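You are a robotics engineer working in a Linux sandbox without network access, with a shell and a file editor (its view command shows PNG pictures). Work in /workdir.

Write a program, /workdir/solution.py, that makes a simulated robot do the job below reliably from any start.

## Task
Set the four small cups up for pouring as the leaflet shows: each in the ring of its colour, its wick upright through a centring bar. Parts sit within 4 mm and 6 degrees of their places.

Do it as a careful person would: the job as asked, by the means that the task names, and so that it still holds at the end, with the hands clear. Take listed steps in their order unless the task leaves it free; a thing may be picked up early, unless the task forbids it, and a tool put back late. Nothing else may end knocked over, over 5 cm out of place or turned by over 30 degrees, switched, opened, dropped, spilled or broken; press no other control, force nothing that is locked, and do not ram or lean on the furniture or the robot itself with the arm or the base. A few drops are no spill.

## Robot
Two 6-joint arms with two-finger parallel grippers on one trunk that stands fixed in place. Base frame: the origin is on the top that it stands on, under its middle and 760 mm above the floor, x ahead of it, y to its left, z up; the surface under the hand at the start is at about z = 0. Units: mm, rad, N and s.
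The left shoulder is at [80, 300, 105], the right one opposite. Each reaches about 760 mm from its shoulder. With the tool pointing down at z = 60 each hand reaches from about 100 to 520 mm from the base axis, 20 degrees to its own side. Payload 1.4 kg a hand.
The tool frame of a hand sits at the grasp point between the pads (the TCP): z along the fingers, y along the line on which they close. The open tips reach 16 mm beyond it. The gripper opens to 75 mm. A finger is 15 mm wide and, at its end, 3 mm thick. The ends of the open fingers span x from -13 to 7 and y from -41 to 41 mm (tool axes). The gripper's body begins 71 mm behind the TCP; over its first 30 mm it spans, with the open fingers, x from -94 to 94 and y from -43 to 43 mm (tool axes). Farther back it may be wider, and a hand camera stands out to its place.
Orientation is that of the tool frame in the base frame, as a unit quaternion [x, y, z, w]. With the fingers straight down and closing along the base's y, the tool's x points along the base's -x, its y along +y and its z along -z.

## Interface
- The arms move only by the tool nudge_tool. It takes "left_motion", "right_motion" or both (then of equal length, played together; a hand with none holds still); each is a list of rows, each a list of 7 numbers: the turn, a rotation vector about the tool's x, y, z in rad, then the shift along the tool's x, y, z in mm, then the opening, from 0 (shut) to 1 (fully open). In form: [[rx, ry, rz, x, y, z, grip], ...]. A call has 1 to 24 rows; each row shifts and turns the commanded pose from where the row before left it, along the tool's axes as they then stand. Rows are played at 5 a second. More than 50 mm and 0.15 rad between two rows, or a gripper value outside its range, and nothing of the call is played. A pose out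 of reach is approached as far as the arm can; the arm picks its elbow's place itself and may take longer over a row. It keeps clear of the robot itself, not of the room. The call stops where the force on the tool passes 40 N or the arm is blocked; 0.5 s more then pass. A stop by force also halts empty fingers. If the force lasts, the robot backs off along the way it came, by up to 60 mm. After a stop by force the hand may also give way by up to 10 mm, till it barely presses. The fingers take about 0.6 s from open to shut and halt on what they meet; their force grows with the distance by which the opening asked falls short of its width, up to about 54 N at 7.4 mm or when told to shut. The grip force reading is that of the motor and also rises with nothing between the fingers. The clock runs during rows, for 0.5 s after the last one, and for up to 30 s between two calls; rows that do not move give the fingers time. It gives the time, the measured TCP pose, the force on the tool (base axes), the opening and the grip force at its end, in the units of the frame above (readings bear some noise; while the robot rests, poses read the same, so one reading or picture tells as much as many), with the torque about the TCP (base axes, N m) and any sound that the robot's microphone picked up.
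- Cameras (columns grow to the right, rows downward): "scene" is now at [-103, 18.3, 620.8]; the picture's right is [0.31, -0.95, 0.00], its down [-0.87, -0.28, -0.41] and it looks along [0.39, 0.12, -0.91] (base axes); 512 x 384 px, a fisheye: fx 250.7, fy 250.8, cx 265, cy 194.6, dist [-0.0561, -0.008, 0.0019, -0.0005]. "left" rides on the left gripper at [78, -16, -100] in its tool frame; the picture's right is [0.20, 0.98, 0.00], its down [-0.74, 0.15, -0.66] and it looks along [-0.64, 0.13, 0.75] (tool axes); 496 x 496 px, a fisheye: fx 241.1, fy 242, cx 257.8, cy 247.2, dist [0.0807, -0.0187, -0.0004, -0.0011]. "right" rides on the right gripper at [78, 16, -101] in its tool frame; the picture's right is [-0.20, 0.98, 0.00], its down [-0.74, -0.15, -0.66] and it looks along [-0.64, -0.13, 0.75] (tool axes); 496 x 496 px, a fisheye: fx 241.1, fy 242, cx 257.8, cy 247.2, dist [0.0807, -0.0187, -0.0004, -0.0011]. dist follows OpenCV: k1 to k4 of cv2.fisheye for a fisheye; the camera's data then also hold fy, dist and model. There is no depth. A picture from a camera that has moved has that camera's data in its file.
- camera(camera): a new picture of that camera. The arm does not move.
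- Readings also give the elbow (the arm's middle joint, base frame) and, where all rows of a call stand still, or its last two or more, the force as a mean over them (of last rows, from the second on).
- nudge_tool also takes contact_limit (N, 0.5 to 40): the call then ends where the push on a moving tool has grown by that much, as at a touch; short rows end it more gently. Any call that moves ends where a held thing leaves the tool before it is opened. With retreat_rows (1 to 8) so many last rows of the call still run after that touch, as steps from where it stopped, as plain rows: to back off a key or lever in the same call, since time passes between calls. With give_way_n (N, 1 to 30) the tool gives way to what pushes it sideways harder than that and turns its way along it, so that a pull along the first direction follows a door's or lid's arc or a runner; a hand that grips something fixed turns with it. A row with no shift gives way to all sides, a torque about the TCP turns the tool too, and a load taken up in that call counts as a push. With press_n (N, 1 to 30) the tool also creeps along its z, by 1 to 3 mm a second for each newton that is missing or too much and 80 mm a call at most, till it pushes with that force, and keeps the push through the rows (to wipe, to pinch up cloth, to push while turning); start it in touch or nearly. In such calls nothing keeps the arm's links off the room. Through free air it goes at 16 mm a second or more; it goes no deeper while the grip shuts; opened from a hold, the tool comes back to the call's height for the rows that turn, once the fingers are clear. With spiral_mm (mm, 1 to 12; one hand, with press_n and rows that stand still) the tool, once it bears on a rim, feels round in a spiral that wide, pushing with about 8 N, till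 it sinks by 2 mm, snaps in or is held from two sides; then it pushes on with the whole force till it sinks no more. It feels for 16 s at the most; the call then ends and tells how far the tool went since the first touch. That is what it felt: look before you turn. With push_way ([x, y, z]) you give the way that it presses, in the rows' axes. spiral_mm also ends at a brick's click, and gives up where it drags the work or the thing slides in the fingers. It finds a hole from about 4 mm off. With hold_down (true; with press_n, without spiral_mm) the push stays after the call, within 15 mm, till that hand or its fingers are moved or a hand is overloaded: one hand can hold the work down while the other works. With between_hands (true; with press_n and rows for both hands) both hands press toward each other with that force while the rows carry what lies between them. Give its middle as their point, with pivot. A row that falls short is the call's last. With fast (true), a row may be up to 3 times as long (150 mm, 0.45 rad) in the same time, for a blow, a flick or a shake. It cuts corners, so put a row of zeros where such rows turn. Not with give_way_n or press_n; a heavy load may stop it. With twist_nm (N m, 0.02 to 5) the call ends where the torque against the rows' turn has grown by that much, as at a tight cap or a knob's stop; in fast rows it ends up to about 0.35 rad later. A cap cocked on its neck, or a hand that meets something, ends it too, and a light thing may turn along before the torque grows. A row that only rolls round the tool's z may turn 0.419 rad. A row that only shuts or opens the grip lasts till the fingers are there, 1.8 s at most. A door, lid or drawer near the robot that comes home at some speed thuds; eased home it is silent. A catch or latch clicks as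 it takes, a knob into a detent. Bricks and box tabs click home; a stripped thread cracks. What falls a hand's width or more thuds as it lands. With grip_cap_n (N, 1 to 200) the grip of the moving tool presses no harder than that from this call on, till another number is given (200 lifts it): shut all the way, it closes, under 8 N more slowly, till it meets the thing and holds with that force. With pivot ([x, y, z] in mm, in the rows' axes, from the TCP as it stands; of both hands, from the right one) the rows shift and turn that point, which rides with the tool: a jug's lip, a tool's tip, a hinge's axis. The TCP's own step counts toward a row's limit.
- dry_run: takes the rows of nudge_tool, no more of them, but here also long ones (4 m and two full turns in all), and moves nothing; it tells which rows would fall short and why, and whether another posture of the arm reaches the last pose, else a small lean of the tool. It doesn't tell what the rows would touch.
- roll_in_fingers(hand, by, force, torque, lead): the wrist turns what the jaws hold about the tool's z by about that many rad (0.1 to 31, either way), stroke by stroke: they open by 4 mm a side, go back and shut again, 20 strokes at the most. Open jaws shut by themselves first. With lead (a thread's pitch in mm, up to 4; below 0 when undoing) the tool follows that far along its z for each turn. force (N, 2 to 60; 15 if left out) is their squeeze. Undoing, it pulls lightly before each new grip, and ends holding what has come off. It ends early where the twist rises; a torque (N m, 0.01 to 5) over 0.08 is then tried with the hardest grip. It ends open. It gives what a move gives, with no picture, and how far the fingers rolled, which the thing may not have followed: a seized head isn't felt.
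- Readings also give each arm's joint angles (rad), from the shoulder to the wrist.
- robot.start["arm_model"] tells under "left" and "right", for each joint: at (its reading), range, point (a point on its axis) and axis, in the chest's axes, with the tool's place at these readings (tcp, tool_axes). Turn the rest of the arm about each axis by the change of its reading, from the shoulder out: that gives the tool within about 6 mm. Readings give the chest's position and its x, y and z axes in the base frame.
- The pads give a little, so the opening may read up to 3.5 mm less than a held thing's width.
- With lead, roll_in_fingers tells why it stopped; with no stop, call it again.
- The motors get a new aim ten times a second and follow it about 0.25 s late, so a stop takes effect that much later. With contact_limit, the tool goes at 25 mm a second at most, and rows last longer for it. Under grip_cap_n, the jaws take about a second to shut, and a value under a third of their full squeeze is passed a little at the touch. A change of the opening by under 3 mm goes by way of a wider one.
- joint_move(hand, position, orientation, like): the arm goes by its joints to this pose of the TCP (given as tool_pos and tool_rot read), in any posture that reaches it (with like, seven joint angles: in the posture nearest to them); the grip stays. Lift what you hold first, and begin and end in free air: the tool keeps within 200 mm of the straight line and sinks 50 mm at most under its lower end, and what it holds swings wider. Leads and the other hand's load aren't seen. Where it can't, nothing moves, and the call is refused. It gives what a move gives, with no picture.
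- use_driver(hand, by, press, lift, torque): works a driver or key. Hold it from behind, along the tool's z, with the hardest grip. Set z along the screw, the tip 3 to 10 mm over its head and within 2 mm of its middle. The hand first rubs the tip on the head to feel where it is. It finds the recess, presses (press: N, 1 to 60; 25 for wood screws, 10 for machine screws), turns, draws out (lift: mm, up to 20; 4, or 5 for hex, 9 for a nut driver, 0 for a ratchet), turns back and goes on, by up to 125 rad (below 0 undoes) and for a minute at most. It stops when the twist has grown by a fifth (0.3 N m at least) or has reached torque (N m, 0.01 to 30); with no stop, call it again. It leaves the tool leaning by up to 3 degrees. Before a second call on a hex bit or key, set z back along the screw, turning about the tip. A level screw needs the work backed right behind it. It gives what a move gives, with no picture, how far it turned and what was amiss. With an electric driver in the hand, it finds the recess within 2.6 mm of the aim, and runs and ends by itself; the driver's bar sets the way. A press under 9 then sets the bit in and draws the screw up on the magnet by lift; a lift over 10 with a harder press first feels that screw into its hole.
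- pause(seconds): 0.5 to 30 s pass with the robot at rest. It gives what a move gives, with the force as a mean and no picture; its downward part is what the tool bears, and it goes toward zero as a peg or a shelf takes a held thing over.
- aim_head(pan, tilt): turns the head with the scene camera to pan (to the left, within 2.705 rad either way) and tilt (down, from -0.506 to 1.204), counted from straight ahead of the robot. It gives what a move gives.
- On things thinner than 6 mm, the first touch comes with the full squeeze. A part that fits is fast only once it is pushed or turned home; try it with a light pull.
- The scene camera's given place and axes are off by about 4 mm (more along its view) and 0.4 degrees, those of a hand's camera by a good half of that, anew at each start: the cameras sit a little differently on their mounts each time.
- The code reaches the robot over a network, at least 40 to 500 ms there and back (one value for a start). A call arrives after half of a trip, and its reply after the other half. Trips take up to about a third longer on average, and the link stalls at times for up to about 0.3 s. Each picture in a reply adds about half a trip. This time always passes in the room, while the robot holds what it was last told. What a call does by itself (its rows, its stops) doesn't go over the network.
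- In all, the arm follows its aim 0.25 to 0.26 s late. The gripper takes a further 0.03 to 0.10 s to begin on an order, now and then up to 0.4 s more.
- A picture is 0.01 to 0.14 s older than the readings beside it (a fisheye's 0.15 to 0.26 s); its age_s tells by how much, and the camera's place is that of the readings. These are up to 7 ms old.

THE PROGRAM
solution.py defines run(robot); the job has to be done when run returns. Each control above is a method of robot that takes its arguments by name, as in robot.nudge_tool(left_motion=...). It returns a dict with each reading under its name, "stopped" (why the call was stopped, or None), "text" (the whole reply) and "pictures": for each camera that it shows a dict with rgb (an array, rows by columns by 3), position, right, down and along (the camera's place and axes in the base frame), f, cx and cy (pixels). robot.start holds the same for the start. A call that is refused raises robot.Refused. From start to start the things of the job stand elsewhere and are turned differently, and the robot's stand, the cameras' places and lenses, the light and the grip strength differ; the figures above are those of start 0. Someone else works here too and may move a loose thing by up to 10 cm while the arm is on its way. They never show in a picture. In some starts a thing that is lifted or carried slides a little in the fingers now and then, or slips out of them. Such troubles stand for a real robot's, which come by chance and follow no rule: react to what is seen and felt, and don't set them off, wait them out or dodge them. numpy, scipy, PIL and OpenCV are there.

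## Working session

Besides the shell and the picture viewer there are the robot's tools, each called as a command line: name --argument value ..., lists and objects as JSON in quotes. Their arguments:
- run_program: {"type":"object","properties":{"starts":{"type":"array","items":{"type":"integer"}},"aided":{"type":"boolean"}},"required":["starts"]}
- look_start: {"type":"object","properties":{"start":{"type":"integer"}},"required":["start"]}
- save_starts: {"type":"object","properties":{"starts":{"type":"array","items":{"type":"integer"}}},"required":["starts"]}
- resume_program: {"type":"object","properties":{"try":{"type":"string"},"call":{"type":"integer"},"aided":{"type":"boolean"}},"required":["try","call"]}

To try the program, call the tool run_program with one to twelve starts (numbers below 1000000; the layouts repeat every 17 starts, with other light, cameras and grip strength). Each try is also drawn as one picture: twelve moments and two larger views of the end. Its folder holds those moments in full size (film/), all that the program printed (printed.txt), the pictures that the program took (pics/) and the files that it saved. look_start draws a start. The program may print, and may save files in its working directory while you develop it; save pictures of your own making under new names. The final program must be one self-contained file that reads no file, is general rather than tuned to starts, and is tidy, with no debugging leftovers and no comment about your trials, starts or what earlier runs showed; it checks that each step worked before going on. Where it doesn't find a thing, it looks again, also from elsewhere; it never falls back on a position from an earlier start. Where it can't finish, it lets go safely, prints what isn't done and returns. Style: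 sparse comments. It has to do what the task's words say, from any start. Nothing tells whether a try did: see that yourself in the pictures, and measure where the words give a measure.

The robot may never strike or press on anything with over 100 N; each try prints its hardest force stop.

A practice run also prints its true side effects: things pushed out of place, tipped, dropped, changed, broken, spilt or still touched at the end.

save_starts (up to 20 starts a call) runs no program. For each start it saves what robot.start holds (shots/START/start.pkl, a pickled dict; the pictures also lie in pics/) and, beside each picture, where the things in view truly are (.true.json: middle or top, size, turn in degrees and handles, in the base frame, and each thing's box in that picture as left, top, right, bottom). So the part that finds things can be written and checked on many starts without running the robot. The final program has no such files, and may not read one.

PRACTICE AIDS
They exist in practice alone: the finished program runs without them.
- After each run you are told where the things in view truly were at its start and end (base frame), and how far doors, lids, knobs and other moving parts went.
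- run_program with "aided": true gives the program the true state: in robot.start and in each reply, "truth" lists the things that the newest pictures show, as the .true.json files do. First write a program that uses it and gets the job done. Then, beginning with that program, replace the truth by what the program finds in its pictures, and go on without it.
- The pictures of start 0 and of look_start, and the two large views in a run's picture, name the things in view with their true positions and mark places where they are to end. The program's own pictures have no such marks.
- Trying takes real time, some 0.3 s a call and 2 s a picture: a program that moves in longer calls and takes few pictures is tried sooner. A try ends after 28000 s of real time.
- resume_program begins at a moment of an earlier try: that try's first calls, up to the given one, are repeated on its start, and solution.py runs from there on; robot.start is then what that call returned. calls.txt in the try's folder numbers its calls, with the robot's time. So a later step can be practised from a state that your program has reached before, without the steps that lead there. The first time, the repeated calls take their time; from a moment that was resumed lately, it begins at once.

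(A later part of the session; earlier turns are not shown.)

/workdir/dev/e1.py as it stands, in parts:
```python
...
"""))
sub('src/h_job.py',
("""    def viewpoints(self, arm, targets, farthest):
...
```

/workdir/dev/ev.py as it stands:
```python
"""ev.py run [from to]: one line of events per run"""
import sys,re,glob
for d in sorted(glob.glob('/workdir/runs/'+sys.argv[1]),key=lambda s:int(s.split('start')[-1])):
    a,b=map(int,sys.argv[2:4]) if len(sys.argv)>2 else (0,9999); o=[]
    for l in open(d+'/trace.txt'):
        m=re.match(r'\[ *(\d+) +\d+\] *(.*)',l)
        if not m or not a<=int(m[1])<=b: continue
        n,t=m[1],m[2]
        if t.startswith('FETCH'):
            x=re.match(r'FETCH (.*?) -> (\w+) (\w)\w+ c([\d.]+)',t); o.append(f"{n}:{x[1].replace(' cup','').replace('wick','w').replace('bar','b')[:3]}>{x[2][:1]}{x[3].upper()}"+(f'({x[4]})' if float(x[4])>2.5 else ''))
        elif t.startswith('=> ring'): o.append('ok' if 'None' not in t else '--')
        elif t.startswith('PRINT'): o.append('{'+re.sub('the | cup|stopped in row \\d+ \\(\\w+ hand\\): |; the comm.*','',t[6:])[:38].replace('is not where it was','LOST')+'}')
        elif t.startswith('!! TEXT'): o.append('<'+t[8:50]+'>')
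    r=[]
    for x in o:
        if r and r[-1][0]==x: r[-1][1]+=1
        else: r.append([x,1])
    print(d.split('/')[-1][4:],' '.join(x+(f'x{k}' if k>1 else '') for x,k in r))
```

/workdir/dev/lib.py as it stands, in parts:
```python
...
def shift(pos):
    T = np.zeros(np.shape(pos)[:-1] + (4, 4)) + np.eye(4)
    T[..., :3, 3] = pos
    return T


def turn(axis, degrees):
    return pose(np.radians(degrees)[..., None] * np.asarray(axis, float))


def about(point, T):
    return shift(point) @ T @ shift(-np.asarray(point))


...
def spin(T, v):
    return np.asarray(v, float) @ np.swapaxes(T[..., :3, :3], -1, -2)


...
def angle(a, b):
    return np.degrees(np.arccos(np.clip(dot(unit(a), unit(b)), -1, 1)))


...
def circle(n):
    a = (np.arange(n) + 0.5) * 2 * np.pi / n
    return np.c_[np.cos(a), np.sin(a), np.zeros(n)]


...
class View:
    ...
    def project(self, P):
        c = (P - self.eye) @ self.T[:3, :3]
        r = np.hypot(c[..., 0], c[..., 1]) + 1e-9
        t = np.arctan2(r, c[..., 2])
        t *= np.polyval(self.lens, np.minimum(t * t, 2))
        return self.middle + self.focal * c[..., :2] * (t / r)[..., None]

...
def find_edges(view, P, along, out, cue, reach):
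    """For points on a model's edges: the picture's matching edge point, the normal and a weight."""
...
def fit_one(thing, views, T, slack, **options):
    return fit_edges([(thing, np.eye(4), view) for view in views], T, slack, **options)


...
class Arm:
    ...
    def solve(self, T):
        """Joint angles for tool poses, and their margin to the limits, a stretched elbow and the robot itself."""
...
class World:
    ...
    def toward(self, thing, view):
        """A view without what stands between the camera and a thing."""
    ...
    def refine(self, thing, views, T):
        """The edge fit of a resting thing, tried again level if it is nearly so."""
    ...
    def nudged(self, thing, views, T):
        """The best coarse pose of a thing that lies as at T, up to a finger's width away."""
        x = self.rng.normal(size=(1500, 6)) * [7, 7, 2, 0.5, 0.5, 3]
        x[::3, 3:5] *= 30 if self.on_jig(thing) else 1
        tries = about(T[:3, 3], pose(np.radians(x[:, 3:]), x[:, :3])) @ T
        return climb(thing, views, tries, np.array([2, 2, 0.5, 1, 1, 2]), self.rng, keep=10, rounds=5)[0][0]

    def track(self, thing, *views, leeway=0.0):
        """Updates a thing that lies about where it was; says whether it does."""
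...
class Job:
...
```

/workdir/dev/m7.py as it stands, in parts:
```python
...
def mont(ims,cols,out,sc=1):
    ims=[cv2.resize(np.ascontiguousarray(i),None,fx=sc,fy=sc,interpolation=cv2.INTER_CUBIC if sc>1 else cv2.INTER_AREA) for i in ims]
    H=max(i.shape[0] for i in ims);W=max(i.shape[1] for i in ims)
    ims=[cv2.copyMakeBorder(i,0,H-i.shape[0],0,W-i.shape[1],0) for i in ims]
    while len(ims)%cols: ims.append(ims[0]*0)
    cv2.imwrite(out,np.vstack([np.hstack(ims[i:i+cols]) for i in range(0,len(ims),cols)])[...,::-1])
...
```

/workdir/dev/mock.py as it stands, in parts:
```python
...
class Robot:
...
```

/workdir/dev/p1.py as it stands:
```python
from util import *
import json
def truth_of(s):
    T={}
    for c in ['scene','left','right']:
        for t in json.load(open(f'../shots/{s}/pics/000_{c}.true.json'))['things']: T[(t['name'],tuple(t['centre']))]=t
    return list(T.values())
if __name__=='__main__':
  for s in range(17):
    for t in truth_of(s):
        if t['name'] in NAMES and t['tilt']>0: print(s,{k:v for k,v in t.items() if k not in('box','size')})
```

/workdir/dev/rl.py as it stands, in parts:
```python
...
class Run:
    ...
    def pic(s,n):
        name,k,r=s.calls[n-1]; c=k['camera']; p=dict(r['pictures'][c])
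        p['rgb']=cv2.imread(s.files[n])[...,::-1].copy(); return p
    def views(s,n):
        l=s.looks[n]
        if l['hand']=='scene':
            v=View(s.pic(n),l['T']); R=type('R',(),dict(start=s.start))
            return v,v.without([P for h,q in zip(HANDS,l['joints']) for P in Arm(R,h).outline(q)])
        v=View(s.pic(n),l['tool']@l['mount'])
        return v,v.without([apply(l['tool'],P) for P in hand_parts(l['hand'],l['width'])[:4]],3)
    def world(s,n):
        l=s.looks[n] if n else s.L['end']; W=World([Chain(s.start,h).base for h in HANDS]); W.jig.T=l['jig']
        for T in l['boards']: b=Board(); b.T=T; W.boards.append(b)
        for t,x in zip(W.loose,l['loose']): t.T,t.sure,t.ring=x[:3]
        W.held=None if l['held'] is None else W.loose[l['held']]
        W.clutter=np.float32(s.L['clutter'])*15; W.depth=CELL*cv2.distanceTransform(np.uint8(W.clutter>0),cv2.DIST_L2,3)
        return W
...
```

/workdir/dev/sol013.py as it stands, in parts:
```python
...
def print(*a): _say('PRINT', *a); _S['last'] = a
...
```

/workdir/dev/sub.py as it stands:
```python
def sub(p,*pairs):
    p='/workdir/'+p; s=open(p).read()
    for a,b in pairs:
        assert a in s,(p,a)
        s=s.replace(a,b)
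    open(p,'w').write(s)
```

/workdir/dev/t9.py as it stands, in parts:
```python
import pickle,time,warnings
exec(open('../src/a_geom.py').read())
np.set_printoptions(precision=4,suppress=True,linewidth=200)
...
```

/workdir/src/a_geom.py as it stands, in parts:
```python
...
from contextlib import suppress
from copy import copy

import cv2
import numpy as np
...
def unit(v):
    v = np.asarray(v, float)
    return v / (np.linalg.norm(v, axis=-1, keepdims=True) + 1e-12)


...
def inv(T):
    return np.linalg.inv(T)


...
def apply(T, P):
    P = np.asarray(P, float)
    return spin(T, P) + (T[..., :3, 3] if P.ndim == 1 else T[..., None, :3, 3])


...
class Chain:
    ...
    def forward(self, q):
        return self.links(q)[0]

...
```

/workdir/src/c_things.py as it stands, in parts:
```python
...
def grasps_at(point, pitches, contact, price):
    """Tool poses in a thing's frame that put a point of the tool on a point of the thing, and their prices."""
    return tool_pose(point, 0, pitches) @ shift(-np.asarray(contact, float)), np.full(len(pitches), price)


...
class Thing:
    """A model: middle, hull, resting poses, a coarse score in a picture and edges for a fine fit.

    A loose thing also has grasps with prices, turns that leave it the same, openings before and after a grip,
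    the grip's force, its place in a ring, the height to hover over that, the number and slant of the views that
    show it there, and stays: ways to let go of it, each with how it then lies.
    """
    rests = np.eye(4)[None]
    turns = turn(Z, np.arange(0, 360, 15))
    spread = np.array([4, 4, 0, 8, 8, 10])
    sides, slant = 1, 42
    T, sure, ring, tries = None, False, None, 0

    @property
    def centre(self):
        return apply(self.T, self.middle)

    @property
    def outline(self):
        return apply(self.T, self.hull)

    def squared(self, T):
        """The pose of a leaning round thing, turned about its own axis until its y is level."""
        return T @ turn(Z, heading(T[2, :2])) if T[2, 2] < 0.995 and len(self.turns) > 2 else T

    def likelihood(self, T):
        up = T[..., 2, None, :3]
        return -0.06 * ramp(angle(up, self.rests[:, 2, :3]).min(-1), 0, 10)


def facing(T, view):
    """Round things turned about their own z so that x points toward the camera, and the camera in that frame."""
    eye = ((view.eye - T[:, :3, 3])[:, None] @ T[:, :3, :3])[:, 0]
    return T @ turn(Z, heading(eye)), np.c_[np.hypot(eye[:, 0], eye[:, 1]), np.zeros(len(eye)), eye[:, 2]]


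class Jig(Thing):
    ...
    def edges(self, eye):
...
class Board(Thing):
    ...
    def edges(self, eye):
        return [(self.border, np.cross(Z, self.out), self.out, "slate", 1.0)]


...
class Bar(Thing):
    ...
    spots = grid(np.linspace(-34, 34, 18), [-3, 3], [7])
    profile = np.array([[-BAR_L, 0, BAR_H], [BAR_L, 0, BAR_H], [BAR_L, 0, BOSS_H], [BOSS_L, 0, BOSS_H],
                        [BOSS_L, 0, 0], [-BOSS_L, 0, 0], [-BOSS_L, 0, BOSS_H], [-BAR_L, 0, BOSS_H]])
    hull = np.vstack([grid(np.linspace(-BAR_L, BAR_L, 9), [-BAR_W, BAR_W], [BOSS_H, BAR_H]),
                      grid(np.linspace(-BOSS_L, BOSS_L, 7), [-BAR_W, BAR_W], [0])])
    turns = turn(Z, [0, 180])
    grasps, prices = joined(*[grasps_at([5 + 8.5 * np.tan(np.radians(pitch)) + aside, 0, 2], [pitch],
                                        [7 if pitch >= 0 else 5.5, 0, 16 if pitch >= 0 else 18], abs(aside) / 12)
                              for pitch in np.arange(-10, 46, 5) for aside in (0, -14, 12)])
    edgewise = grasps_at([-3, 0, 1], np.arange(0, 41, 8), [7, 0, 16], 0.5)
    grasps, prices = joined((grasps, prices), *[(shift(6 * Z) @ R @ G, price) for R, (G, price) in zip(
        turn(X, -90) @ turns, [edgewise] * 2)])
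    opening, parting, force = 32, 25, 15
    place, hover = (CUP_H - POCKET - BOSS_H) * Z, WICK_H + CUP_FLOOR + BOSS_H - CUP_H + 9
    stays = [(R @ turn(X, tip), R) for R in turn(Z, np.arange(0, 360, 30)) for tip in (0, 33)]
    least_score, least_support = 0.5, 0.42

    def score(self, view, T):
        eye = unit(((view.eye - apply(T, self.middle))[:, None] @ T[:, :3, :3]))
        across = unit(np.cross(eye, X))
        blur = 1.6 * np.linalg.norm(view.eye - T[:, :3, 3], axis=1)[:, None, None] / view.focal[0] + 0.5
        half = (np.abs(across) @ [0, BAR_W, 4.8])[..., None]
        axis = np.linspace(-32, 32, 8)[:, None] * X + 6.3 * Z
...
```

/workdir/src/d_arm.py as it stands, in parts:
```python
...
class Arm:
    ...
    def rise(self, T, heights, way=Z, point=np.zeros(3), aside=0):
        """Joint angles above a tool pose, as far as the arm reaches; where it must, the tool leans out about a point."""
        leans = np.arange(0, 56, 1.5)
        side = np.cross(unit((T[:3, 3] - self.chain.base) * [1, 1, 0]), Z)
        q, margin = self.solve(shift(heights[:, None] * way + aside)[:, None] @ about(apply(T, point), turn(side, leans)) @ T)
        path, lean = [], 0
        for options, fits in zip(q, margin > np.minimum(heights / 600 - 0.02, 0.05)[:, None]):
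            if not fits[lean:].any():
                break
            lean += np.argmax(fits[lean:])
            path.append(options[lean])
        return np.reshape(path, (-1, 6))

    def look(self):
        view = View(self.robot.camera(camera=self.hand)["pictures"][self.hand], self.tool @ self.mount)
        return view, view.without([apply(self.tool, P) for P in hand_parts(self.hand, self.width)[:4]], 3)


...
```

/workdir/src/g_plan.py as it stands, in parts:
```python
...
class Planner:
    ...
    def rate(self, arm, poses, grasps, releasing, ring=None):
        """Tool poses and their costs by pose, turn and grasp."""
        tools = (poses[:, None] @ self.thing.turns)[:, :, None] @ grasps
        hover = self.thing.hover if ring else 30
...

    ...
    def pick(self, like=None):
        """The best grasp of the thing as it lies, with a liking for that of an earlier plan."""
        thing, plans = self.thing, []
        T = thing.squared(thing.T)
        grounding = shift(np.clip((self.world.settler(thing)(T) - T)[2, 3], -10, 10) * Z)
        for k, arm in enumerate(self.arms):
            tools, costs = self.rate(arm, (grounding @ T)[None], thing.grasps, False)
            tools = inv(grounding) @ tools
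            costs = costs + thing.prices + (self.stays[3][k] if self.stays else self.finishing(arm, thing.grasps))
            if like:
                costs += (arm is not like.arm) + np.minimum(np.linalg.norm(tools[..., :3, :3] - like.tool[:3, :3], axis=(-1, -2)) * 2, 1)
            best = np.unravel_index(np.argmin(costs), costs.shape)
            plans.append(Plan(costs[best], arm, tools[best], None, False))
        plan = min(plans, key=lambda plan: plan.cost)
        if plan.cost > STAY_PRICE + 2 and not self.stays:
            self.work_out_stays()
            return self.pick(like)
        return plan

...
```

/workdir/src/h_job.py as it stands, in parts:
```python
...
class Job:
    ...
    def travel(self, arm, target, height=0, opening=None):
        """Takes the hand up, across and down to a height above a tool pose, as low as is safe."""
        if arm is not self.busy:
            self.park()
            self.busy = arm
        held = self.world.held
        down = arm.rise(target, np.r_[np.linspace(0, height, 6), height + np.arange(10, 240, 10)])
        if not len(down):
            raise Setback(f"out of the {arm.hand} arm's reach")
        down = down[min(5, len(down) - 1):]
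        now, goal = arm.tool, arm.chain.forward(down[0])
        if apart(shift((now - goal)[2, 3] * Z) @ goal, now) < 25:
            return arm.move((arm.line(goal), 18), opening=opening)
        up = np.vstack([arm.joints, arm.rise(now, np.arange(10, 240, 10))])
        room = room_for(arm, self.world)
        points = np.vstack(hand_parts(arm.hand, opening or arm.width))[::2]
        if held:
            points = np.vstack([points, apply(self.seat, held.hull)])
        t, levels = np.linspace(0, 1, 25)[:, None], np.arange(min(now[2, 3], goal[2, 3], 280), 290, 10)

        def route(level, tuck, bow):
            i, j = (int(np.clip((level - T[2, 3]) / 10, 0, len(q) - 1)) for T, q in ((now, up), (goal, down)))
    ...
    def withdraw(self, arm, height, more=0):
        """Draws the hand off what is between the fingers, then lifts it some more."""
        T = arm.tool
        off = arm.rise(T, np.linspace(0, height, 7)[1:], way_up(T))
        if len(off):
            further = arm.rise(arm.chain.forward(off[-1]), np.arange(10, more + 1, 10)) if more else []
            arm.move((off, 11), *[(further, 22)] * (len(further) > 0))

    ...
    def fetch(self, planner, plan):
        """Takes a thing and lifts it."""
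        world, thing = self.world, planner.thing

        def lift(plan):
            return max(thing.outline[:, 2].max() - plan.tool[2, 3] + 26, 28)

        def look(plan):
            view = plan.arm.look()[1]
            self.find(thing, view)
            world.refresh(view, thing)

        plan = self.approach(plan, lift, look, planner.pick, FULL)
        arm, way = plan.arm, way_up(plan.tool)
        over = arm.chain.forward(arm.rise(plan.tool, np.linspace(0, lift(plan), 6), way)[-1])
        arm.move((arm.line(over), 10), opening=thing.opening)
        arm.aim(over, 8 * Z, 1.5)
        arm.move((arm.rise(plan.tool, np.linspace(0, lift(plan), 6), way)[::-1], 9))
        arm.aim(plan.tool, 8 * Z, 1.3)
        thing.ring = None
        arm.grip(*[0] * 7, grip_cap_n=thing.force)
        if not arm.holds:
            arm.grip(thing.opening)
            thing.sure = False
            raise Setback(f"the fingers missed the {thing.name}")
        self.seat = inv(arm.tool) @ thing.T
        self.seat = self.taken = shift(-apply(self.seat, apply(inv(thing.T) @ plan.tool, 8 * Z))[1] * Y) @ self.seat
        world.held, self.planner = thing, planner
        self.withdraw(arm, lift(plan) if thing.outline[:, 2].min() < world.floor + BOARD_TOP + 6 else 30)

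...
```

View /workdir/dev/m.png

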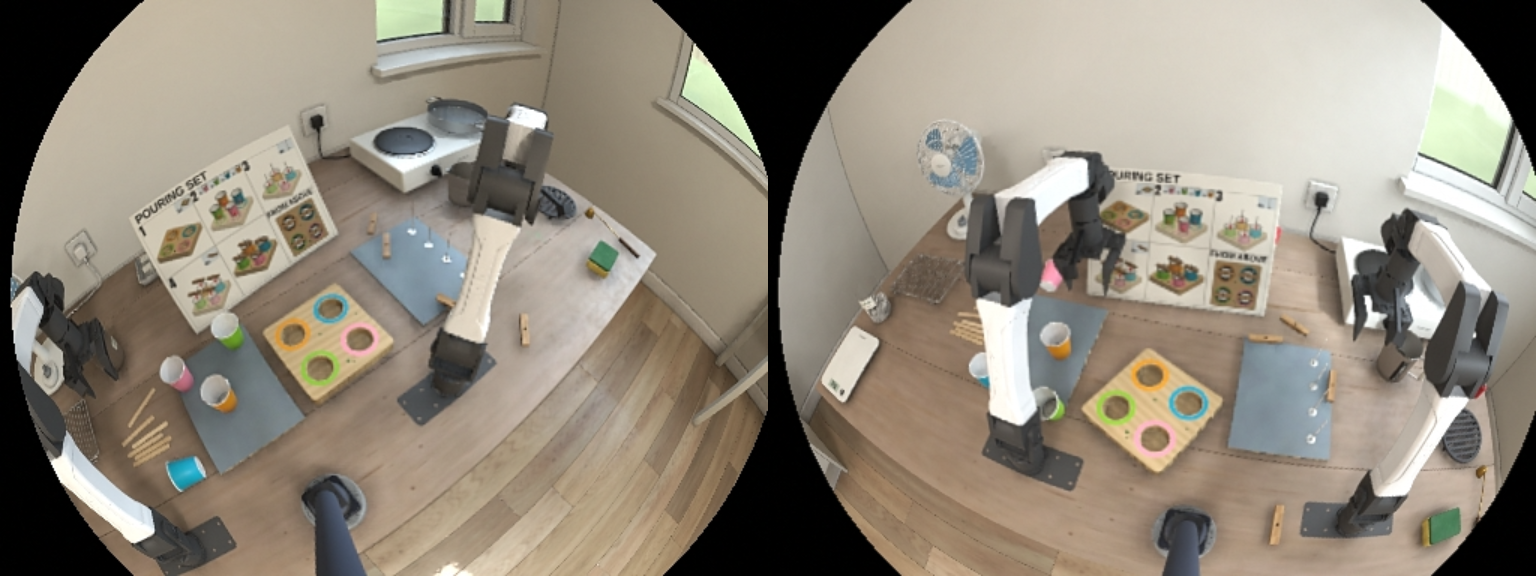

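```bash
cd /workdir/dev && python ev.py '013_start13' ; grep -n "FETCH bar" ../runs/013_start1[134]/trace.txt ../runs/013_start2/trace.txt | cut -c1-190; cat x10.py | head -60; cat selfdata.py | head -40
```

```text
start13 45:blu>bL ok 73:pin>pL(5.9) -- 101:pin>pL ok 124:ora>oL ok 148:gre>gL(4.3) <left hand out of reach, approached as far >x2 {fingers missed green} {no way to take green}x12 {not in place: green, wick, wick, wick,}
../runs/013_start2/trace.txt:379:[338   838] FETCH bar0 -> green right c0.4 [211.9 -79.2  28.3] lean 20 j6 102 j7 37 m0.72 final=False at [203.2 -82.2  14.9] tilt 0 yaw 19 | err [ 1.2 -3.2 -
../runs/013_start2/trace.txt:407:[363   902] FETCH bar1 -> green left c1.5 [  62.8 -117.    18.7] lean 12 j6 80 j7 -24 m0.50 final=False at [  65.6 -106.8    5.7] tilt 6 yaw 67 | err [ 0.6 -
../runs/013_start2/trace.txt:443:[395   967] FETCH bar1 -> green left c0.3 [  60.9 -112.8   19. ] lean 10 j6 86 j7 -22 m0.57 final=False at [  65. -103.    6.] tilt 0 yaw 67 | err [0. 0. 0.]
../runs/013_start2/trace.txt:447:[396   970] FETCH bar1 -> green left c0.3 [  60.9 -112.8   19. ] lean 10 j6 86 j7 -22 m0.57 final=False at [  65. -103.    6.] tilt 0 yaw 67 | err [0. 0. 0.]
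from selfdata import *
from scipy.optimize import least_squares
np.set_printoptions(precision=1,suppress=True,linewidth=200)
def prep(S,key='q'):
    T,p,o,b,bo,sg=[],[],[],[],[],[]
    for s in S:
        t,pp,_=s['K'].links(s[key]); T.append(t); p.append(pp); o.append(s['KO'].links(s['qo'])[1]); b.append(s['K'].base); bo.append(s['KO'].base); sg.append(SIDE[s['hand']])
    return tuple(map(np.array,(T,p,o,b,bo,sg)))
B=[b for b in B if 0<=b['f']<=1]
PB=prep(B); PF=prep(F[::2])
def seg2(P,a,b):
    a,b=a[:,None],b[:,None]; t=np.clip(dot(P-a,b-a)/dot(b-a,b-a),0,1); return np.linalg.norm(P-a-t[...,None]*(b-a),axis=-1)
S0=np.array([[0,37,8,8],[-10,37,-30,22],[-75,48,-60,20],[-10,42,-65,25],[-80,20,-88,20],[-44,0,-110,36],[-42,0,-172,36],[81,-18,-113,20]],float)
def margin(x,P,det=False):
    T,p,o,b,bo,sg=P; S=x[:32].reshape(8,4); y=x[32:]
    S=np.vstack([S,S[:5]*[1,-1,1,1]]); L=S[None,:,:3]*np.c_[sg*0+1,sg,sg*0+1][:,None]
    W=np.einsum('nij,nkj->nki',T[:,:3,:3],L)+T[:,None,:3,3]; R=S[:,3]
    W2=np.concatenate([W,p[:,3:5],(p[:,2:3]+2*p[:,3:4])/3],1); R2=np.r_[R,[y[8]]*3]; one=np.ones((len(T),1))
    d=[seg2(W2,one*[y[0],0,0],one*[y[1],0,600])-R2-y[2], seg2(W,b,b+y[3]*Z)-R-y[4], seg2(W,p[:,1],p[:,2])-R-y[5],
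       seg2(W,b+[0,y[9],y[10]],b+[0,-y[9],y[10]])-R-y[7],
       seg2(W2,bo,bo+y[3]*Z)-R2-y[4]-y[6], seg2(W2,o[:,1],o[:,2])-R2-y[5]-y[6],seg2(W,bo+[0,y[9],y[10]],bo+[0,-y[9],y[10]])-R-y[7]-y[6],seg2(W2,one*[0,0,0],one*[0,0,y[11]])-R2-y[12]]
    d=np.array([v.min(1) for v in d])
    return (d.min(0),d.argmin(0)) if det else d.min(0)
x0=np.r_[S0.ravel(),30,-185,22,100,55,42,5,50,50,65,15,27,52]
keep=margin(x0,PF)<22; PF=[v[keep] for v in PF]; print(keep.sum())
def res(x):
    m=margin(x,PB); return np.r_[m*np.where(m>0,1.5,1),1.5*np.minimum(margin(x,PF),0),(x-x0)*.4]
r=least_squares(res,x0,loss='soft_l1',f_scale=4,max_nfev=30); x=r.x
print(x[:32].reshape(8,4),x[32:])
m,w=margin(x,PB,True)
for k in range(8): print(k,(w==k).sum(),np.percentile(m[w==k],[0,2,10,50,90,98,100]) if (w==k).any() else '')
print(np.percentile(margin(x,PF),[0,.1,1,5]))
for i in np.argsort(-m)[:14]: print(round(m[i]),w[i],B[i]['hand'],B[i]['why'],(B[i]['q']*57.3).round(),PB[0][i,:3,3].round())
np.save('selfx.npy',x)
from util import *
import re
D=[pickle.load(open(f,'rb')) for f in sorted(glob.glob('../runs/014*/log.pkl'))]
B=[];F=[]
for d in D:
    K={h:Chain(d['start'],h) for h in HANDS}
    for e in d['log']:
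        if e['text'].startswith('REF'): continue
        h=e['hand']; o=HANDS[1-HANDS.index(h)]; Q=e['Q']; m=re.search(r'\(row (\d+): (.*?); short by ([\d.]+) mm and ([\d.]+) rad',e['text'])
        j=int(m[1]) if m else 25
        base=dict(hand=h,K=K[h],KO=K[o],qo=e['otherq'],kind=e['kind'])
        for q in Q[max(j-5,8):j]: F.append(dict(base,q=q))
        if m:
            T=K[h].forward(Q[j-1:j+1]); L=np.linalg.norm(T[1,:3,3]-T[0,:3,3]); A=np.linalg.norm(rotvec(inv(T[0])@T[1]))
            f=1-(float(m[3])/L if L/4>A/.0175 else float(m[4])/A)
            B.append(dict(base,q=Q[j-1]+np.clip(f,0,1)*(Q[j]-Q[j-1]),hit=Q[j],why=m[2][19:],f=f))
def seg(P,a,b):
    t=np.clip(dot(P-a,b-a)/dot(b-a,b-a),0,1); return np.linalg.norm(P-a-t[...,None]*(b-a),axis=-1)
def groups(s,q=None):
    T,p,_=s['K'].links(s['q'] if q is None else q); H=hand_parts(s['hand'],FULL)
    mv=dict(fing=apply(T,np.vstack(H[:2])),body=apply(T,H[2]),cam=apply(T,H[4]),wrist=np.vstack([np.linspace(p[3],p[4],6),np.linspace(p[4],p[5],6),apply(T,np.linspace([-44,0,-70],[-44,0,-130],4))]),fore=np.linspace(p[2],p[3],12),upper=np.linspace(p[1],p[2],12))
    _,o,_=s['KO'].links(s['qo']); b,bo=s['K'].base,s['KO'].base
    fx=dict(mast=(0*Z,600*Z),base=(b,b+105*Z),upper=(p[1],p[2]),obase=(bo,bo+105*Z),oupper=(o[1],o[2]),ofore=(o[2],o[3]))
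    return {(m,f):seg(P,*ab).min() for m,P in mv.items() for f,ab in fx.items() if not (m in('fore','upper') and f in('base','upper'))}
if __name__=='__main__':
    np.set_printoptions(precision=0,suppress=True,linewidth=200)
    print(len(B),len(F),np.percentile([b['f'] for b in B],[1,10,50,90,99])*100)
    GF=[groups(s) for s in F[::2]]; GB=[groups(s) for s in B]
    lo={k:min(g[k] for g in GF) for k in GF[0]}
    for k in lo:
        v=np.array([g[k] for g in GF]); u=np.array([g[k] for g in GB])
        if lo[k]<170: print(k,'free min',np.sort(v)[[0,3,10,30]],'boundary',np.sort(u)[[0,3,10,30,100,200]])
```

```bash
cd /workdir/dev && cat > x14.py <<'E'
import mock
from mock import *
r=Robot(13); J=Job(r); W=J.world
np.set_printoptions(precision=1,suppress=True,linewidth=200)
for c,yaw in (((44,-153),1),((65,-105),67),((30,-150),10),((70,-150),0),((20,-140),160)):
  T=shift([*c,0.5])@turn(Z,yaw); print(c,yaw)
  for asides,skews,rolls in (((0,-14,12),(0,),(0,)),((0,-14,12,-26,22),(0,),(0,)),((0,-14,12),(0,-15,15),(0,)),((0,-14,12,-26,22),(0,-15,15),(0,)),((0,-14,12),(0,),(0,-10,10)),((0,-14,12,-26,22),(0,-15,15),(0,-10,10))):
    G=[];D=[]
    for pitch in np.arange(-25,46,5):
      for a in asides:
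        for sk in skews:
          for ro in rolls:
            p=np.array([5+8.5*np.tan(np.radians(pitch))+a,0,2])
            G.append(about(p-5*X,turn(Z,sk)@turn(X,ro))@grasps_at(p,[pitch],[7 if pitch>=0 else 5.5,0,16 if pitch>=0 else 18],0)[0][0]); D.append((pitch,a,sk,ro))
    G=np.array(G); tools=(T@Bar.turns)[:,None]@G; out=[]
    for arm in J.arms:
        q,m=arm.solve(tools); m=np.minimum(m,arm.solve(shift(30*Z)@tools)[1]); i=np.unravel_index(np.argmax(m),m.shape)
        out.append(f'{arm.hand} m{m[i]:.2f} turn{i[0]} {tuple(map(int,D[i[1]]))}')
    print('  ',len(asides),len(skews),len(rolls),*out)
E
python x14.py
```

```text
(44, -153) 1
   3 1 1 left m-0.09 turn1 (-10, 12, 0, 0) right m-0.09 turn1 (-10, 12, 0, 0)
   5 1 1 left m-0.02 turn1 (-10, 22, 0, 0) right m-0.02 turn1 (-10, 22, 0, 0)
   3 3 1 left m0.01 turn1 (-10, 12, -15, 0) right m0.01 turn1 (-10, 12, -15, 0)
   5 3 1 left m0.09 turn1 (-10, 22, -15, 0) right m0.09 turn1 (-10, 22, -15, 0)
   3 1 3 left m-0.06 turn1 (0, 12, 0, 10) right m-0.06 turn1 (0, 12, 0, 10)
   5 3 3 left m0.11 turn1 (0, 22, -15, 10) right m0.09 turn1 (-10, 22, -15, 0)
(65, -105) 67
   3 1 1 left m0.16 turn1 (20, 0, 0, 0) right m0.12 turn0 (25, -14, 0, 0)
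   5 1 1 left m0.16 turn1 (20, 0, 0, 0) right m0.14 turn0 (25, -26, 0, 0)
   3 3 1 left m0.19 turn1 (10, -14, 15, 0) right m0.12 turn0 (25, -14, 0, 0)
   5 3 1 left m0.19 turn1 (10, -14, 15, 0) right m0.15 turn0 (20, -26, -15, 0)
   3 1 3 left m0.23 turn1 (25, 0, 0, -10) right m0.13 turn0 (10, -14, 0, 10)
   5 3 3 left m0.26 turn1 (20, 0, 15, -10) right m0.19 turn0 (5, -26, -15, 10)
(30, -150) 10
   3 1 1 left m-0.03 turn1 (-10, 12, 0, 0) right m-0.03 turn1 (-10, 12, 0, 0)
   5 1 1 left m0.03 turn1 (-5, 22, 0, 0) right m0.04 turn1 (-10, 22, 0, 0)
   3 3 1 left m0.06 turn1 (-15, 12, -15, 0) right m0.06 turn1 (-15, 12, -15, 0)
   5 3 1 left m0.14 turn1 (-5, 22, -15, 0) right m0.14 turn1 (-10, 22, -15, 0)
   3 1 3 left m-0.00 turn1 (0, 12, 0, 10) right m-0.00 turn1 (0, 12, 0, 10)
   5 3 3 left m0.16 turn1 (0, 22, -15, 10) right m0.16 turn1 (-10, 22, -15, 10)
(70, -150) 0
   3 1 1 left m-0.10 turn0 (-15, 12, 0, 0) right m-0.10 turn0 (-15, 12, 0, 0)
   5 1 1 left m-0.04 turn0 (-10, 22, 0, 0) right m-0.04 turn0 (-10, 22, 0, 0)
   3 3 1 left m-0.01 turn0 (-15, 12, 15, 0) right m-0.01 turn0 (-15, 12, 15, 0)
   5 3 1 left m0.07 turn0 (-10, 22, 15, 0) right m0.07 turn0 (-10, 22, 15, 0)
   3 1 3 left m-0.07 turn0 (0, 12, 0, -10) right m-0.07 turn0 (0, 12, 0, -10)
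   5 3 3 left m0.09 turn0 (0, 22, 15, -10) right m0.09 turn0 (0, 22, 15, -10)
(20, -140) 160
   3 1 1 left m0.15 turn0 (10, 0, 0, 0) right m0.14 turn0 (25, 12, 0, 0)
   5 1 1 left m0.15 turn0 (10, 0, 0, 0) right m0.14 turn0 (25, 12, 0, 0)
   3 3 1 left m0.15 turn0 (10, 0, 0, 0) right m0.14 turn0 (25, 12, 0, 0)
   5 3 1 left m0.15 turn1 (25, -26, -15, 0) right m0.14 turn0 (25, 12, 0, 0)
   3 1 3 left m0.15 turn0 (10, 0, 0, 0) right m0.16 turn0 (-10, 0, 0, -10)
   5 3 3 left m0.23 turn1 (30, -26, -15, 10) right m0.21 turn0 (-10, 12, 15, -10)
```

```bash
cd /workdir/dev && python - <<'E'
from sub import sub
sub('src/a_geom.py',('from copy import copy\n','from copy import copy\nfrom itertools import product\n'))
sub('src/c_things.py',('''    sides, slant = 1, 42
''','''    sides, slant, skews = 1, 42, (0,)
'''),('for aside in (0, -14, 12)])','for aside in (0, -14, 12, -28, 20)])'),
('''    opening, parting, force = 32, 25, 15
''','''    opening, parting, force = 32, 25, 15
    skews = 0, -15, 15
'''),
('''    A loose thing also has grasps with prices, turns that leave it the same, openings before and after a grip,
    the grip's force, its place in a ring, the height to hover over that, the number and slant of the views that
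    show it there, and stays: ways to let go of it, each with how it then lies.''',
'''    A loose thing also has grasps with prices, turns that leave it the same, skews that closing jaws take up,
    openings before and after a grip, the grip's force, its place in a ring, the height to hover over that, the
    number and slant of the views that show it there, and stays: ways to let go of it, each with how it then lies.'''))
sub('src/g_plan.py',('''        for k, arm in enumerate(self.arms):
            tools, costs = self.rate(arm, (grounding @ T)[None], thing.grasps, False)
            tools = inv(grounding) @ tools
            costs = costs + thing.prices + (''','''        for (k, arm), skew in product(enumerate(self.arms), thing.skews):
            tools, costs = self.rate(arm, (grounding @ T)[None], thing.grasps @ turn(Z, skew), False)
            tools = inv(grounding) @ tools
            costs = costs + thing.prices + abs(skew) / 10 + ('''),
('tools[best], None, False))\n        plan = min','tools[best], tools[best] @ inv(thing.grasps[best[2]]), False))\n        plan = min'))
sub('src/h_job.py',('''        self.seat = inv(arm.tool) @ thing.T
        self.seat = self.taken = shift(-apply(self.seat, apply(inv(thing.T) @ plan.tool, 8 * Z))[1] * Y) @ self.seat
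''','''        self.seat = self.taken = shift(-apply(inv(arm.tool) @ plan.tool, 8 * Z)[1] * Y) @ inv(arm.tool) @ plan.outcome
'''),
('down = arm.rise(target, np.r_[np.linspace(0, height, 6), height + np.arange(10, 240, 10)])','down = arm.ascent(target, np.r_[np.linspace(0, height, 6), height + np.arange(10, 240, 10)])'),
('up = np.vstack([arm.joints, arm.rise(now, np.arange(10, 240, 10))])','up = np.vstack([arm.joints, arm.ascent(now, np.arange(10, 240, 10))])'),
('further = arm.rise(arm.chain.forward(off[-1]), np.arange(10, more + 1, 10))','further = arm.ascent(arm.chain.forward(off[-1]), np.arange(10, more + 1, 10))'))
sub('src/d_arm.py',('''            if not fits[lean:].any():
                break
''','''            if not fits[lean:lean + 8].any():
                break
'''),('''    def look(self):''','''    def ascent(self, T, heights):
        """Like rise, but slanting away from the arm's base where the hand would else come too near the arm."""
        out = unit((T[:3, 3] - self.chain.base) * [1, 1, 0])
        paths = [self.rise(T, heights, aside=slope * np.maximum(heights - 20, 0)[:, None, None][:, 0] * out) for slope in (0, 0.3, 0.6)]
        return max(paths, key=lambda path: min(len(path), np.sum(T[2, 3] + heights < 200)))

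    def look(self):'''.replace('[:, None, None][:, 0]','[:, None]')))
E
cd .. && ./build.sh && cd dev && (timeout 900 python mock.py 13 > /tmp/m13.txt 2>&1 & timeout 900 python mock.py 7 > /tmp/m7.txt 2>&1; wait); tail -n 3 /tmp/m13.txt; grep -v views /tmp/m7.txt
```

```text
 bar   ->bl tilt  0 c 0.1 r [ 355. -239.   28.] r301 lean10 j6 93 j7 17 m0.71 => FINAL c0.0 r [249.  56.  88.] r403 lean10 j6 90 j7 -2 m0.34
all cups, wicks and bars are in place
sim 568s calls 207 pics 88 cpu 73
== 7
 viewpoints left 335 [1.06 1.1  1.54 1.03 1.6  3.8 ]
 viewpoints right 233 [1.44 0.94 0.74 0.46 1.31 3.47]
 pink c->pi tilt  0 c 0.4 r [364. 129.  55.] r526 lean22 j6 90 j7 1 m0.43 => FINAL c0.3 r [ 221. -219.   56.] r180 lean23 j6 100 j7 25 m0.19
 blue c->bl tilt 83 c 3.2 l [188. 220.  29.] r151 lean38 j6 57 j7 57 m0.11 => FINAL c1.3 l [ 317. -211.   55.] r572 lean45 j6 71 j7 -20 m0.83
 green ->gr tilt  0 c 0.1 l [387.  -8.  55.] r449 lean15 j6 91 j7 4 m0.50 => FINAL c0.1 l [ 218. -122.   56.] r450 lean15 j6 89 j7 -2 m0.49
 orange->or tilt  0 c 0.0 r [271.  62.  56.] r419 lean8 j6 90 j7 2 m0.37 => FINAL c0.0 r [ 310. -121.   57.] r307 lean8 j6 90 j7 2 m0.55
 wick  ->gr tilt  0 c 0.3 r [ 221. -499.   90.] r256 lean5 j6 90 j7 -5 m0.39 => FINAL c0.2 r [ 219. -124.   95.] r238 lean5 j6 90 j7 -0 m0.37
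 wick  ->or tilt  0 c 0.3 r [ 341. -499.   90.] r344 lean5 j6 90 j7 -5 m0.32 => FINAL c0.2 r [ 314. -119.   95.] r312 lean5 j6 90 j7 2 m0.34
 wick  ->pi tilt  0 c 0.3 r [ 281. -499.   90.] r297 lean5 j6 90 j7 3 m0.38 => FINAL c0.3 r [ 225. -218.   95.] r184 lean5 j6 90 j7 -6 m0.20
 wick  ->bl tilt  0 c 0.3 r [ 401. -498.   90.] r394 lean10 j6 90 j7 -0 m0.36 => FINAL c0.2 r [ 318. -213.   95.] r272 lean10 j6 90 j7 1 m0.46
 bar   ->or tilt  0 c 0.3 r [ 405. -422.   28.] r366 lean0 j6 90 j7 16 m0.40 => FINAL c0.2 r [ 312. -108.   87.] r317 lean0 j6 90 j7 -50 m0.29
 bar   ->gr tilt 18 c 0.6 r [ 183. -416.   30.] r169 lean18 j6 72 j7 -78 m0.23 => FINAL c0.2 r [ 218. -113.   87.] r245 lean0 j6 90 j7 -37 m0.33
 bar   ->bl tilt  0 c 0.5 r [ 496. -450.   20.] r461 lean15 j6 96 j7 24 m0.56 => FINAL c0.4 r [ 317. -204.   88.] r274 lean15 j6 76 j7 -72 m0.38
 bar   ->pi tilt  0 c 0.4 r [  47. -505.   18.] r205 lean0 j6 90 j7 -40 m0.42 => FINAL c0.2 r [ 223. -206.   87.] r188 lean0 j6 90 j7 -52 m0.31
all cups, wicks and bars are in place
sim 519s calls 186 pics 76 cpu 35
```

```bash
cd /workdir/dev && python ev.py '013*' | cut -c1-420; grep -n "pink" ../runs/013_start15/trace.txt | cut -c1-200 | head -30
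```

```text
start0 48:pin>pL(7.6) -- 74:pin>pL(2.8) ok 99:blu>bL ok 122:ora>oL ok 142:gre>gL ok 165:w1>gR ok 195:w0>oR ok 221:w2>pR ok 248:w3>bR ok 275:b1>gR {hand finds no way in} 280:b2>gR(5.5) ok 308:b1>oR(2.7) ok 334:b3>pR ok {no way to take bar}x12 {not in place: bar}
start2 41:pin>pL(6.1) -- 76:pin>pR(2.8) ok 106:blu>bL ok 129:ora>oL ok 152:gre>gL ok 176:w0>gR ok 202:w1>oR ok 231:w2>pR -- 277:w2>pL ok 306:w3>bR ok 338:b0>gR -- 363:b1>gL <left hand out of reach, approached as far >x12 {fingers missed bar} <left hand out of reach, approached as far >x2 395:b1>gL {no free way for left arm} <left hand out of reach, approached as far > 396:b1>gL <left hand out of reach, approached as 
start3 47:pin>pL ok 68:blu>bL(6.8) -- 93:blu>bR ok 121:gre>gL ok 145:ora>oL ok 166:w0>gR <right hand out of reach, approached as far> ok 196:w2>oR {fingers missed wick} 213:w2>oR {fingers missed wick} 230:w2>oR {fingers missed wick} 247:w1>oL -- 286:w1>oL ok 313:w3>pR {fingers missed wick} 331:w3>pR {fingers missed wick} 348:w3>pR {fingers missed wick} 365:w2>pR {fingers missed wick} 382:w2>pR {fingers missed wick} 3
start4 <left hand out of reach, approached as far > 39:pin>pL(6.1) -- 72:pin>pR {right arm stopped: held thing left too} 87:pin>pR {right arm stopped: held thing left too}x2 <left hand out of reach, approached as far > 119:blu>bR ok 148:gre>gL <left hand out of reach, approached as far >x9 {fingers missed green} <left hand out of reach, approached as far >x5 {left arm stopped: arm was blocked}x3 194:gre>gL ok 222:ora
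start6 43:pin>pL ok 73:blu>bR(5.7) -- 97:blu>bR ok 120:gre>gL ok 147:ora>oL ok 174:w0>gR ok 201:w1>oR ok 230:w2>pR {fingers missed wick} 246:w2>pR(7.5) -- 267:w2>pR ok 295:w3>bR ok 321:b1>gR ok 348:b2>oR ok 374:b0>pR <right hand out of reach, approached as far>x2 <left hand out of reach, approached as far > -- <left hand out of reach, approached as far > 413:b3>bR {row 1 steps farther than a row can; no} {not in plac
start7 44:pin>pR ok 71:blu>bL ok 99:gre>gR ok 128:ora>oR ok 152:w0>gR ok 185:w2>oR -- 225:w2>oR -- 266:w2>oR ok 295:w1>pR ok 322:w3>bR -- 361:w3>bR ok 389:b2>oR(3.4) {hand finds no way in} 392:b0>oR(4.2) ok 417:b3>gR ok 442:b2>bR {hand finds no way in} 446:b1>bR ok {no way to take bar}x11 {not in place: bar}
start9 57:blu>bR ok 88:pin>pL(6.7) {pink has left fingers} 105:pin>pL(7.1) -- 129:ora>oR ok 152:gre>gR ok 174:pin>pR(2.7) {fingers missed pink} 189:pin>pR(2.7) ok 222:w0>gR ok 252:w2>oR ok 275:w1>pR ok 305:w3>bR ok 335:b1>gR(4.3) {hand finds no way in} 338:b2>gR(6.7) ok 366:b1>oR {hand finds no way in} 373:b3>oR -- 411:b3>oL(3.5) ok 446:b0>pR ok {no way to take bar}x9 {not in place: bar}
start10 46:pin>pL ok 68:blu>bL ok 89:gre>gL ok 112:ora>oL ok 134:w0>gR ok 162:w1>oR ok 193:w2>pR ok 222:w3>bR ok 247:b0>gL ok {no way to take bar}x13 {not in place: bar, bar, bar}
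start11 42:pin>pL(4.0) ok 67:blu>bL {blue has left fingers} 88:gre>gL(5.8) <heard: crack> {left arm stopped: held thing left tool} 103:gre>gL(5.8) -- 124:ora>oL ok 146:gre>gL {green has left fingers} 162:gre>gL(2.8) <left hand out of reach, approached as far > ok 192:w1>oL <left hand out of reach, approached as far >x10 {fingers missed wick} <left hand out of reach, approached as far >x2 218:w2>oL <left hand out of r
start13 45:blu>bL ok 73:pin>pL(5.9) -- 101:pin>pL ok 124:ora>oL ok 148:gre>gL(4.3) <left hand out of reach, approached as far >x2 {fingers missed green} {no way to take green}x12 {not in place: green, wick, wick, wick,}
start14 48:blu>bL ok 69:pin>pL(5.2) <left hand out of reach, approached as far >x3 -- {row 1 steps farther than a row can; no} {not in place: orange, green, pink, wic}
start15 45:pin>pL {pink LOST} 53:pin>pL {pink LOST} 60:pin>pL {pink LOST} 67:blu>bR(5.9) {right arm stopped: held thing left too} {blue has left fingers} 97:gre>gL ok 130:ora>oR ok 157:pin>pL {pink has left fingers} 179:pin>pL -- 214:blu>bR(2.7) {right arm stopped: held thing left too} 226:blu>bR(2.8) {right arm stopped: held thing left too} 239:blu>bR(2.6) ok 274:pin>pR ok 303:w0>gR {wick has left fingers} 321:w0>gR
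4:[  6    14]    search pink cup True at [419.7 148.5  40.7] tilt 0 yaw -166 | err [5.7 1.5 0.7] true tilt 0 yaw 174.0
30:[ 45   134] FETCH pink cup -> pink left c0.5 [428.4 142.6  55.6] lean 22 j6 98 j7 20 m0.73 final=False at [431.2 142.4  40.7] tilt 0 yaw -168 | err [17.2 -4.6  0.7] true tilt 0 yaw 174.0
31:[ 48   145]    track pink cup True sup 0.71 seen 1.00 at [421.4 142.6  38.9] tilt 1 yaw -161 | err [ 7.4 -4.4 -1.1] true tilt 0 yaw 174.0
34:[ 50   148]    track pink cup False sup 0.40 seen 1.00 at [421.4 142.6  38.9] tilt 1 yaw -161 | err [ 7.4 -4.4 -1.1] true tilt 0 yaw 174.0
35:[ 50   148]    search pink cup False 
36:[ 50   148] PRINT the pink cup is not where it was
37:[ 50   148] RECOVER <run_path>.Setback: the pink cup is not where it was
38:[ 51   152] EXPLORE ['pink cup']
41:[ 53   155]    search pink cup True at [419.4 149.7  39.5] tilt 1 yaw 10 | err [ 5.4  2.7 -0.5] true tilt 0 yaw 174.0
42:[ 53   155] FETCH pink cup -> pink left c0.5 [416.7 149.8  54.3] lean 23 j6 98 j7 17 m0.75 final=False at [419.4 149.7  39.5] tilt 1 yaw 10 | err [ 5.4  2.7 -0.5] true tilt 0 yaw 174.0
43:[ 55   159]    track pink cup True sup 0.71 seen 1.00 at [421.  143.4  39.1] tilt 1 yaw 16 | err [ 7.  -3.6 -0.9] true tilt 0 yaw 174.0
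46:[ 57   162]    track pink cup False sup 0.44 seen 1.00 at [421.  143.4  39.1] tilt 1 yaw 16 | err [ 7.  -3.6 -0.9] true tilt 0 yaw 174.0
47:[ 57   162]    search pink cup False 
48:[ 57   162] PRINT the pink cup is not where it was
49:[ 57   162] RECOVER <run_path>.Setback: the pink cup is not where it was
50:[ 58   166] EXPLORE ['pink cup']
53:[ 60   168]    search pink cup True at [425.  143.9  40.9] tilt 1 yaw 156 | err [11.  -3.1  0.9] true tilt 0 yaw 174.0
54:[ 60   168] FETCH pink cup -> pink left c0.5 [422.2 144.1  55.7] lean 22 j6 96 j7 14 m0.74 final=False at [425.  143.9  40.9] tilt 1 yaw 156 | err [11.  -3.1  0.9] true tilt 0 yaw 174.0
55:[ 62   172]    track pink cup True sup 0.73 seen 1.00 at [420.7 142.1  38.9] tilt 1 yaw 168 | err [ 6.7 -4.9 -1.1] true tilt 0 yaw 174.0
58:[ 64   176]    track pink cup False sup 0.43 seen 1.00 at [420.7 142.1  38.9] tilt 1 yaw 168 | err [ 6.7 -4.9 -1.1] true tilt 0 yaw 174.0
59:[ 64   176]    search pink cup False 
60:[ 64   176] PRINT the pink cup is not where it was
61:[ 64   176] RECOVER <run_path>.Setback: the pink cup is not where it was
62:[ 65   179] EXPLORE ['pink cup']
65:[ 67   181]    search pink cup True at [422.2 144.5  38.7] tilt 1 yaw 117 | err [ 8.2 -2.5 -1.3] true tilt 0 yaw 174.0
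100:[102   269]    track pink cup True sup 0.80 seen 1.00 at [427.5 142.7  36.4] tilt 0 yaw 117 | err [13.5 -4.3 -3.6] true tilt 0 yaw 174.0
103:[104   273]    track pink cup True sup 0.81 seen 0.79 at [426.7 142.7  35.6] tilt 0 yaw 117 | err [12.7 -4.3 -4.4] true tilt 0 yaw 174.0
157:[157   370] FETCH pink cup -> pink left c0.4 [424.2 143.5  50.4] lean 22 j6 92 j7 5 m0.77 final=False at [426.7 142.7  35.6] tilt 0 yaw 117 | err [12.7 -4.3 -4.4] true tilt 0 yaw 174.0
158:[160   381]    track pink cup True sup 0.70 seen 1.00 at [425.2 144.6  35.6] tilt 1 yaw 117 | err [11.2 -2.4 -4.4] true tilt 0 yaw 174.0
160:[162   384]    track pink cup True sup 0.63 seen 1.00 at [424.7 143.8  35.3] tilt 1 yaw 117 | err [10.7 -3.2 -4.7] true tilt 0 yaw 174.0
```

```bash
cd /workdir/dev && rm -f m.png && cat > x15.py <<'E'
from rl import *
r=Run('013_start15'); ims=[]
for n in (48,50,57):
    W=r.world(n); whole,v=r.views(n); c=[x for x in W.cups if x.colour=='pink'][0]
    im=r.pic(n)['rgb'].copy(); vv=W.toward(c,v); f=W.refine(c,[vv],c.T); print(f.support,f.seen)
    im=cv2.resize(im,None,fx=2,fy=2)
    im[cv2.resize(vv.open,None,fx=2,fy=2)<.5]//=2
    for P,al,out,cue,w in c.edges(apply(inv(f.T),v.eye)):
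        Pw=apply(f.T,P); uv,nn,st,seen=find_edges(vv,Pw,*[spin(f.T,np.broadcast_to(x,P.shape)) for x in (al,out)],cue,2)
        print(cue,len(P),st[seen].mean().round(2) if seen.any() else None)
        for p,s_ in zip(vv.project(Pw),st): cv2.circle(im,tuple(np.int32(p*2+.5)),1,(255,0,0) if s_<.3 else (0,255,0),-1)
    u,w=np.int32(vv.project(c.centre)*2); ims.append(np.ascontiguousarray(im[max(w-250,0):w+250,max(u-250,0):u+250][::-1,::-1]))
mont([cv2.resize(i,(500,500)) for i in ims],3,'m.png',1)
E
python x15.py
```

```text
0.10693054140779157 1.0
pink 14 0.0
pink 14 0.13
None 30 0.34
pink 18 0.22
0.4037975222020677 1.0
pink 15 0.57
pink 15 0.83
None 29 0.35
pink 18 0.8
0.43639748147296226 1.0
pink 16 0.59
pink 16 0.82
None 28 0.35
pink 18 0.81
```

View /workdir/dev/m.png

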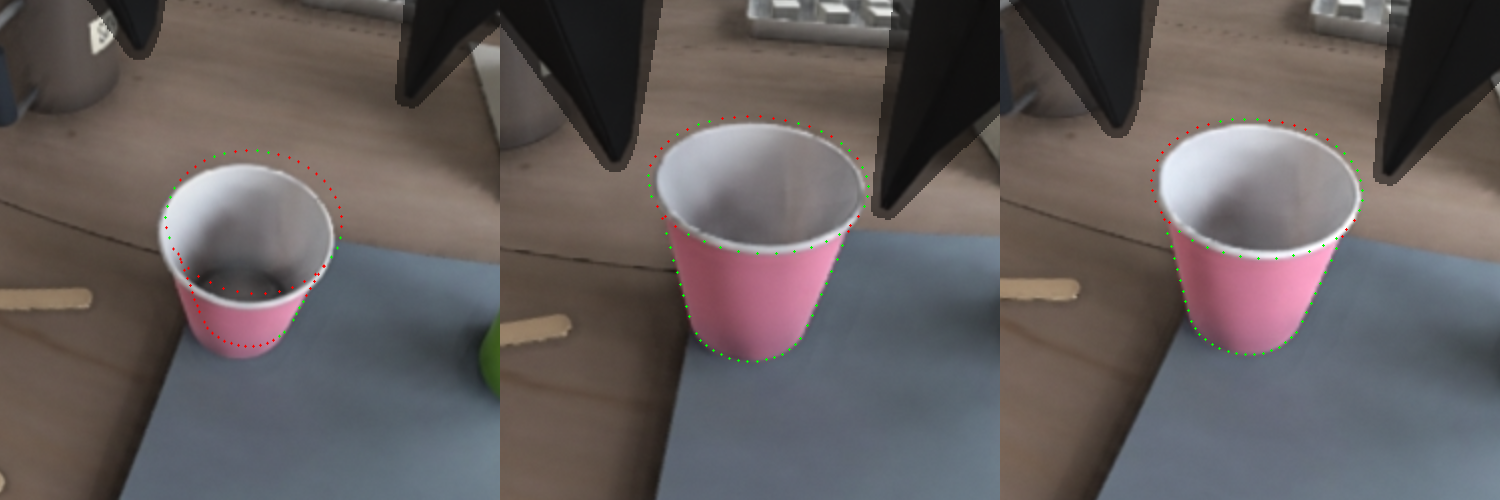

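```bash
cd /workdir/dev && cat > x15.py <<'E'
from rl import *
np.set_printoptions(precision=1,suppress=True)
r=Run('013_start15'); ims=[]
for n in (48,50,57,64):
    W=r.world(n); whole,v=r.views(n); c=[x for x in W.cups if x.colour=='pink'][0]
    vv=W.toward(c,v)
    for T in (c.T,W.nudged(c,[vv],c.T)):
      for zs in (2.5,6):
        f=fit_one(c,[vv],T,np.array([8,8,zs,4,4,6])); print(n,zs,round(f.support,2),f.T[:3,3],angle(f.T[:3,2],Z).round(),end=' | ')
      f=W.refine(c,[vv],T); print('refine',round(f.support,2),f.T[:3,3])
    for b in W.boards:
        if np.linalg.norm(b.centre-v.eye)<350: print('  board',b.centre,W.track(b,v),b.centre)
E
python x15.py
```

```text
48 2.5 0.12 [427.1 140.7  10.6] 2.0 | 48 6 0.12 [427.  140.7  10.6] 2.0 | refine 0.11 [427.3 141.1   9.2]
48 2.5 0.76 [423.2 143.9   4.4] 2.0 | 48 6 0.76 [423.2 143.9   4.5] 2.0 | refine 0.7 [421.5 143.    7.7]
  board [343.1  65.6   9.2] False [343.1  65.6   9.2]
50 2.5 0.69 [422.2 141.5   5.3] 1.0 | 50 6 0.69 [422.2 141.5   5.2] 1.0 | refine 0.4 [420.4 141.5   9. ]
50 2.5 0.69 [422.3 141.5   5.1] 1.0 | 50 6 0.69 [422.3 141.4   5.1] 1.0 | refine 0.42 [420.3 141.5   9. ]
  board [343.1  65.6   9.2] False [343.1  65.6   9.2]
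57 2.5 0.73 [422.7 143.3   5. ] 2.0 | 57 6 0.73 [422.8 143.3   5. ] 2.0 | refine 0.44 [421.  142.8   8.7]
57 2.5 0.73 [422.8 143.2   5. ] 1.0 | 57 6 0.73 [422.8 143.2   5. ] 1.0 | refine 0.42 [421.1 142.8   8.4]
  board [343.1  65.6   9.2] False [343.1  65.6   9.2]
64 2.5 0.7 [423.1 142.8   5.1] 1.0 | 64 6 0.71 [423.1 142.8   5.1] 1.0 | refine 0.44 [421.8 142.8   7.9]
64 2.5 0.73 [423.2 142.8   5.1] 1.0 | 64 6 0.73 [423.1 142.8   5.1] 1.0 | refine 0.41 [421.5 142.8   8.3]
  board [343.1  65.6   9.2] False [343.1  65.6   9.2]
```

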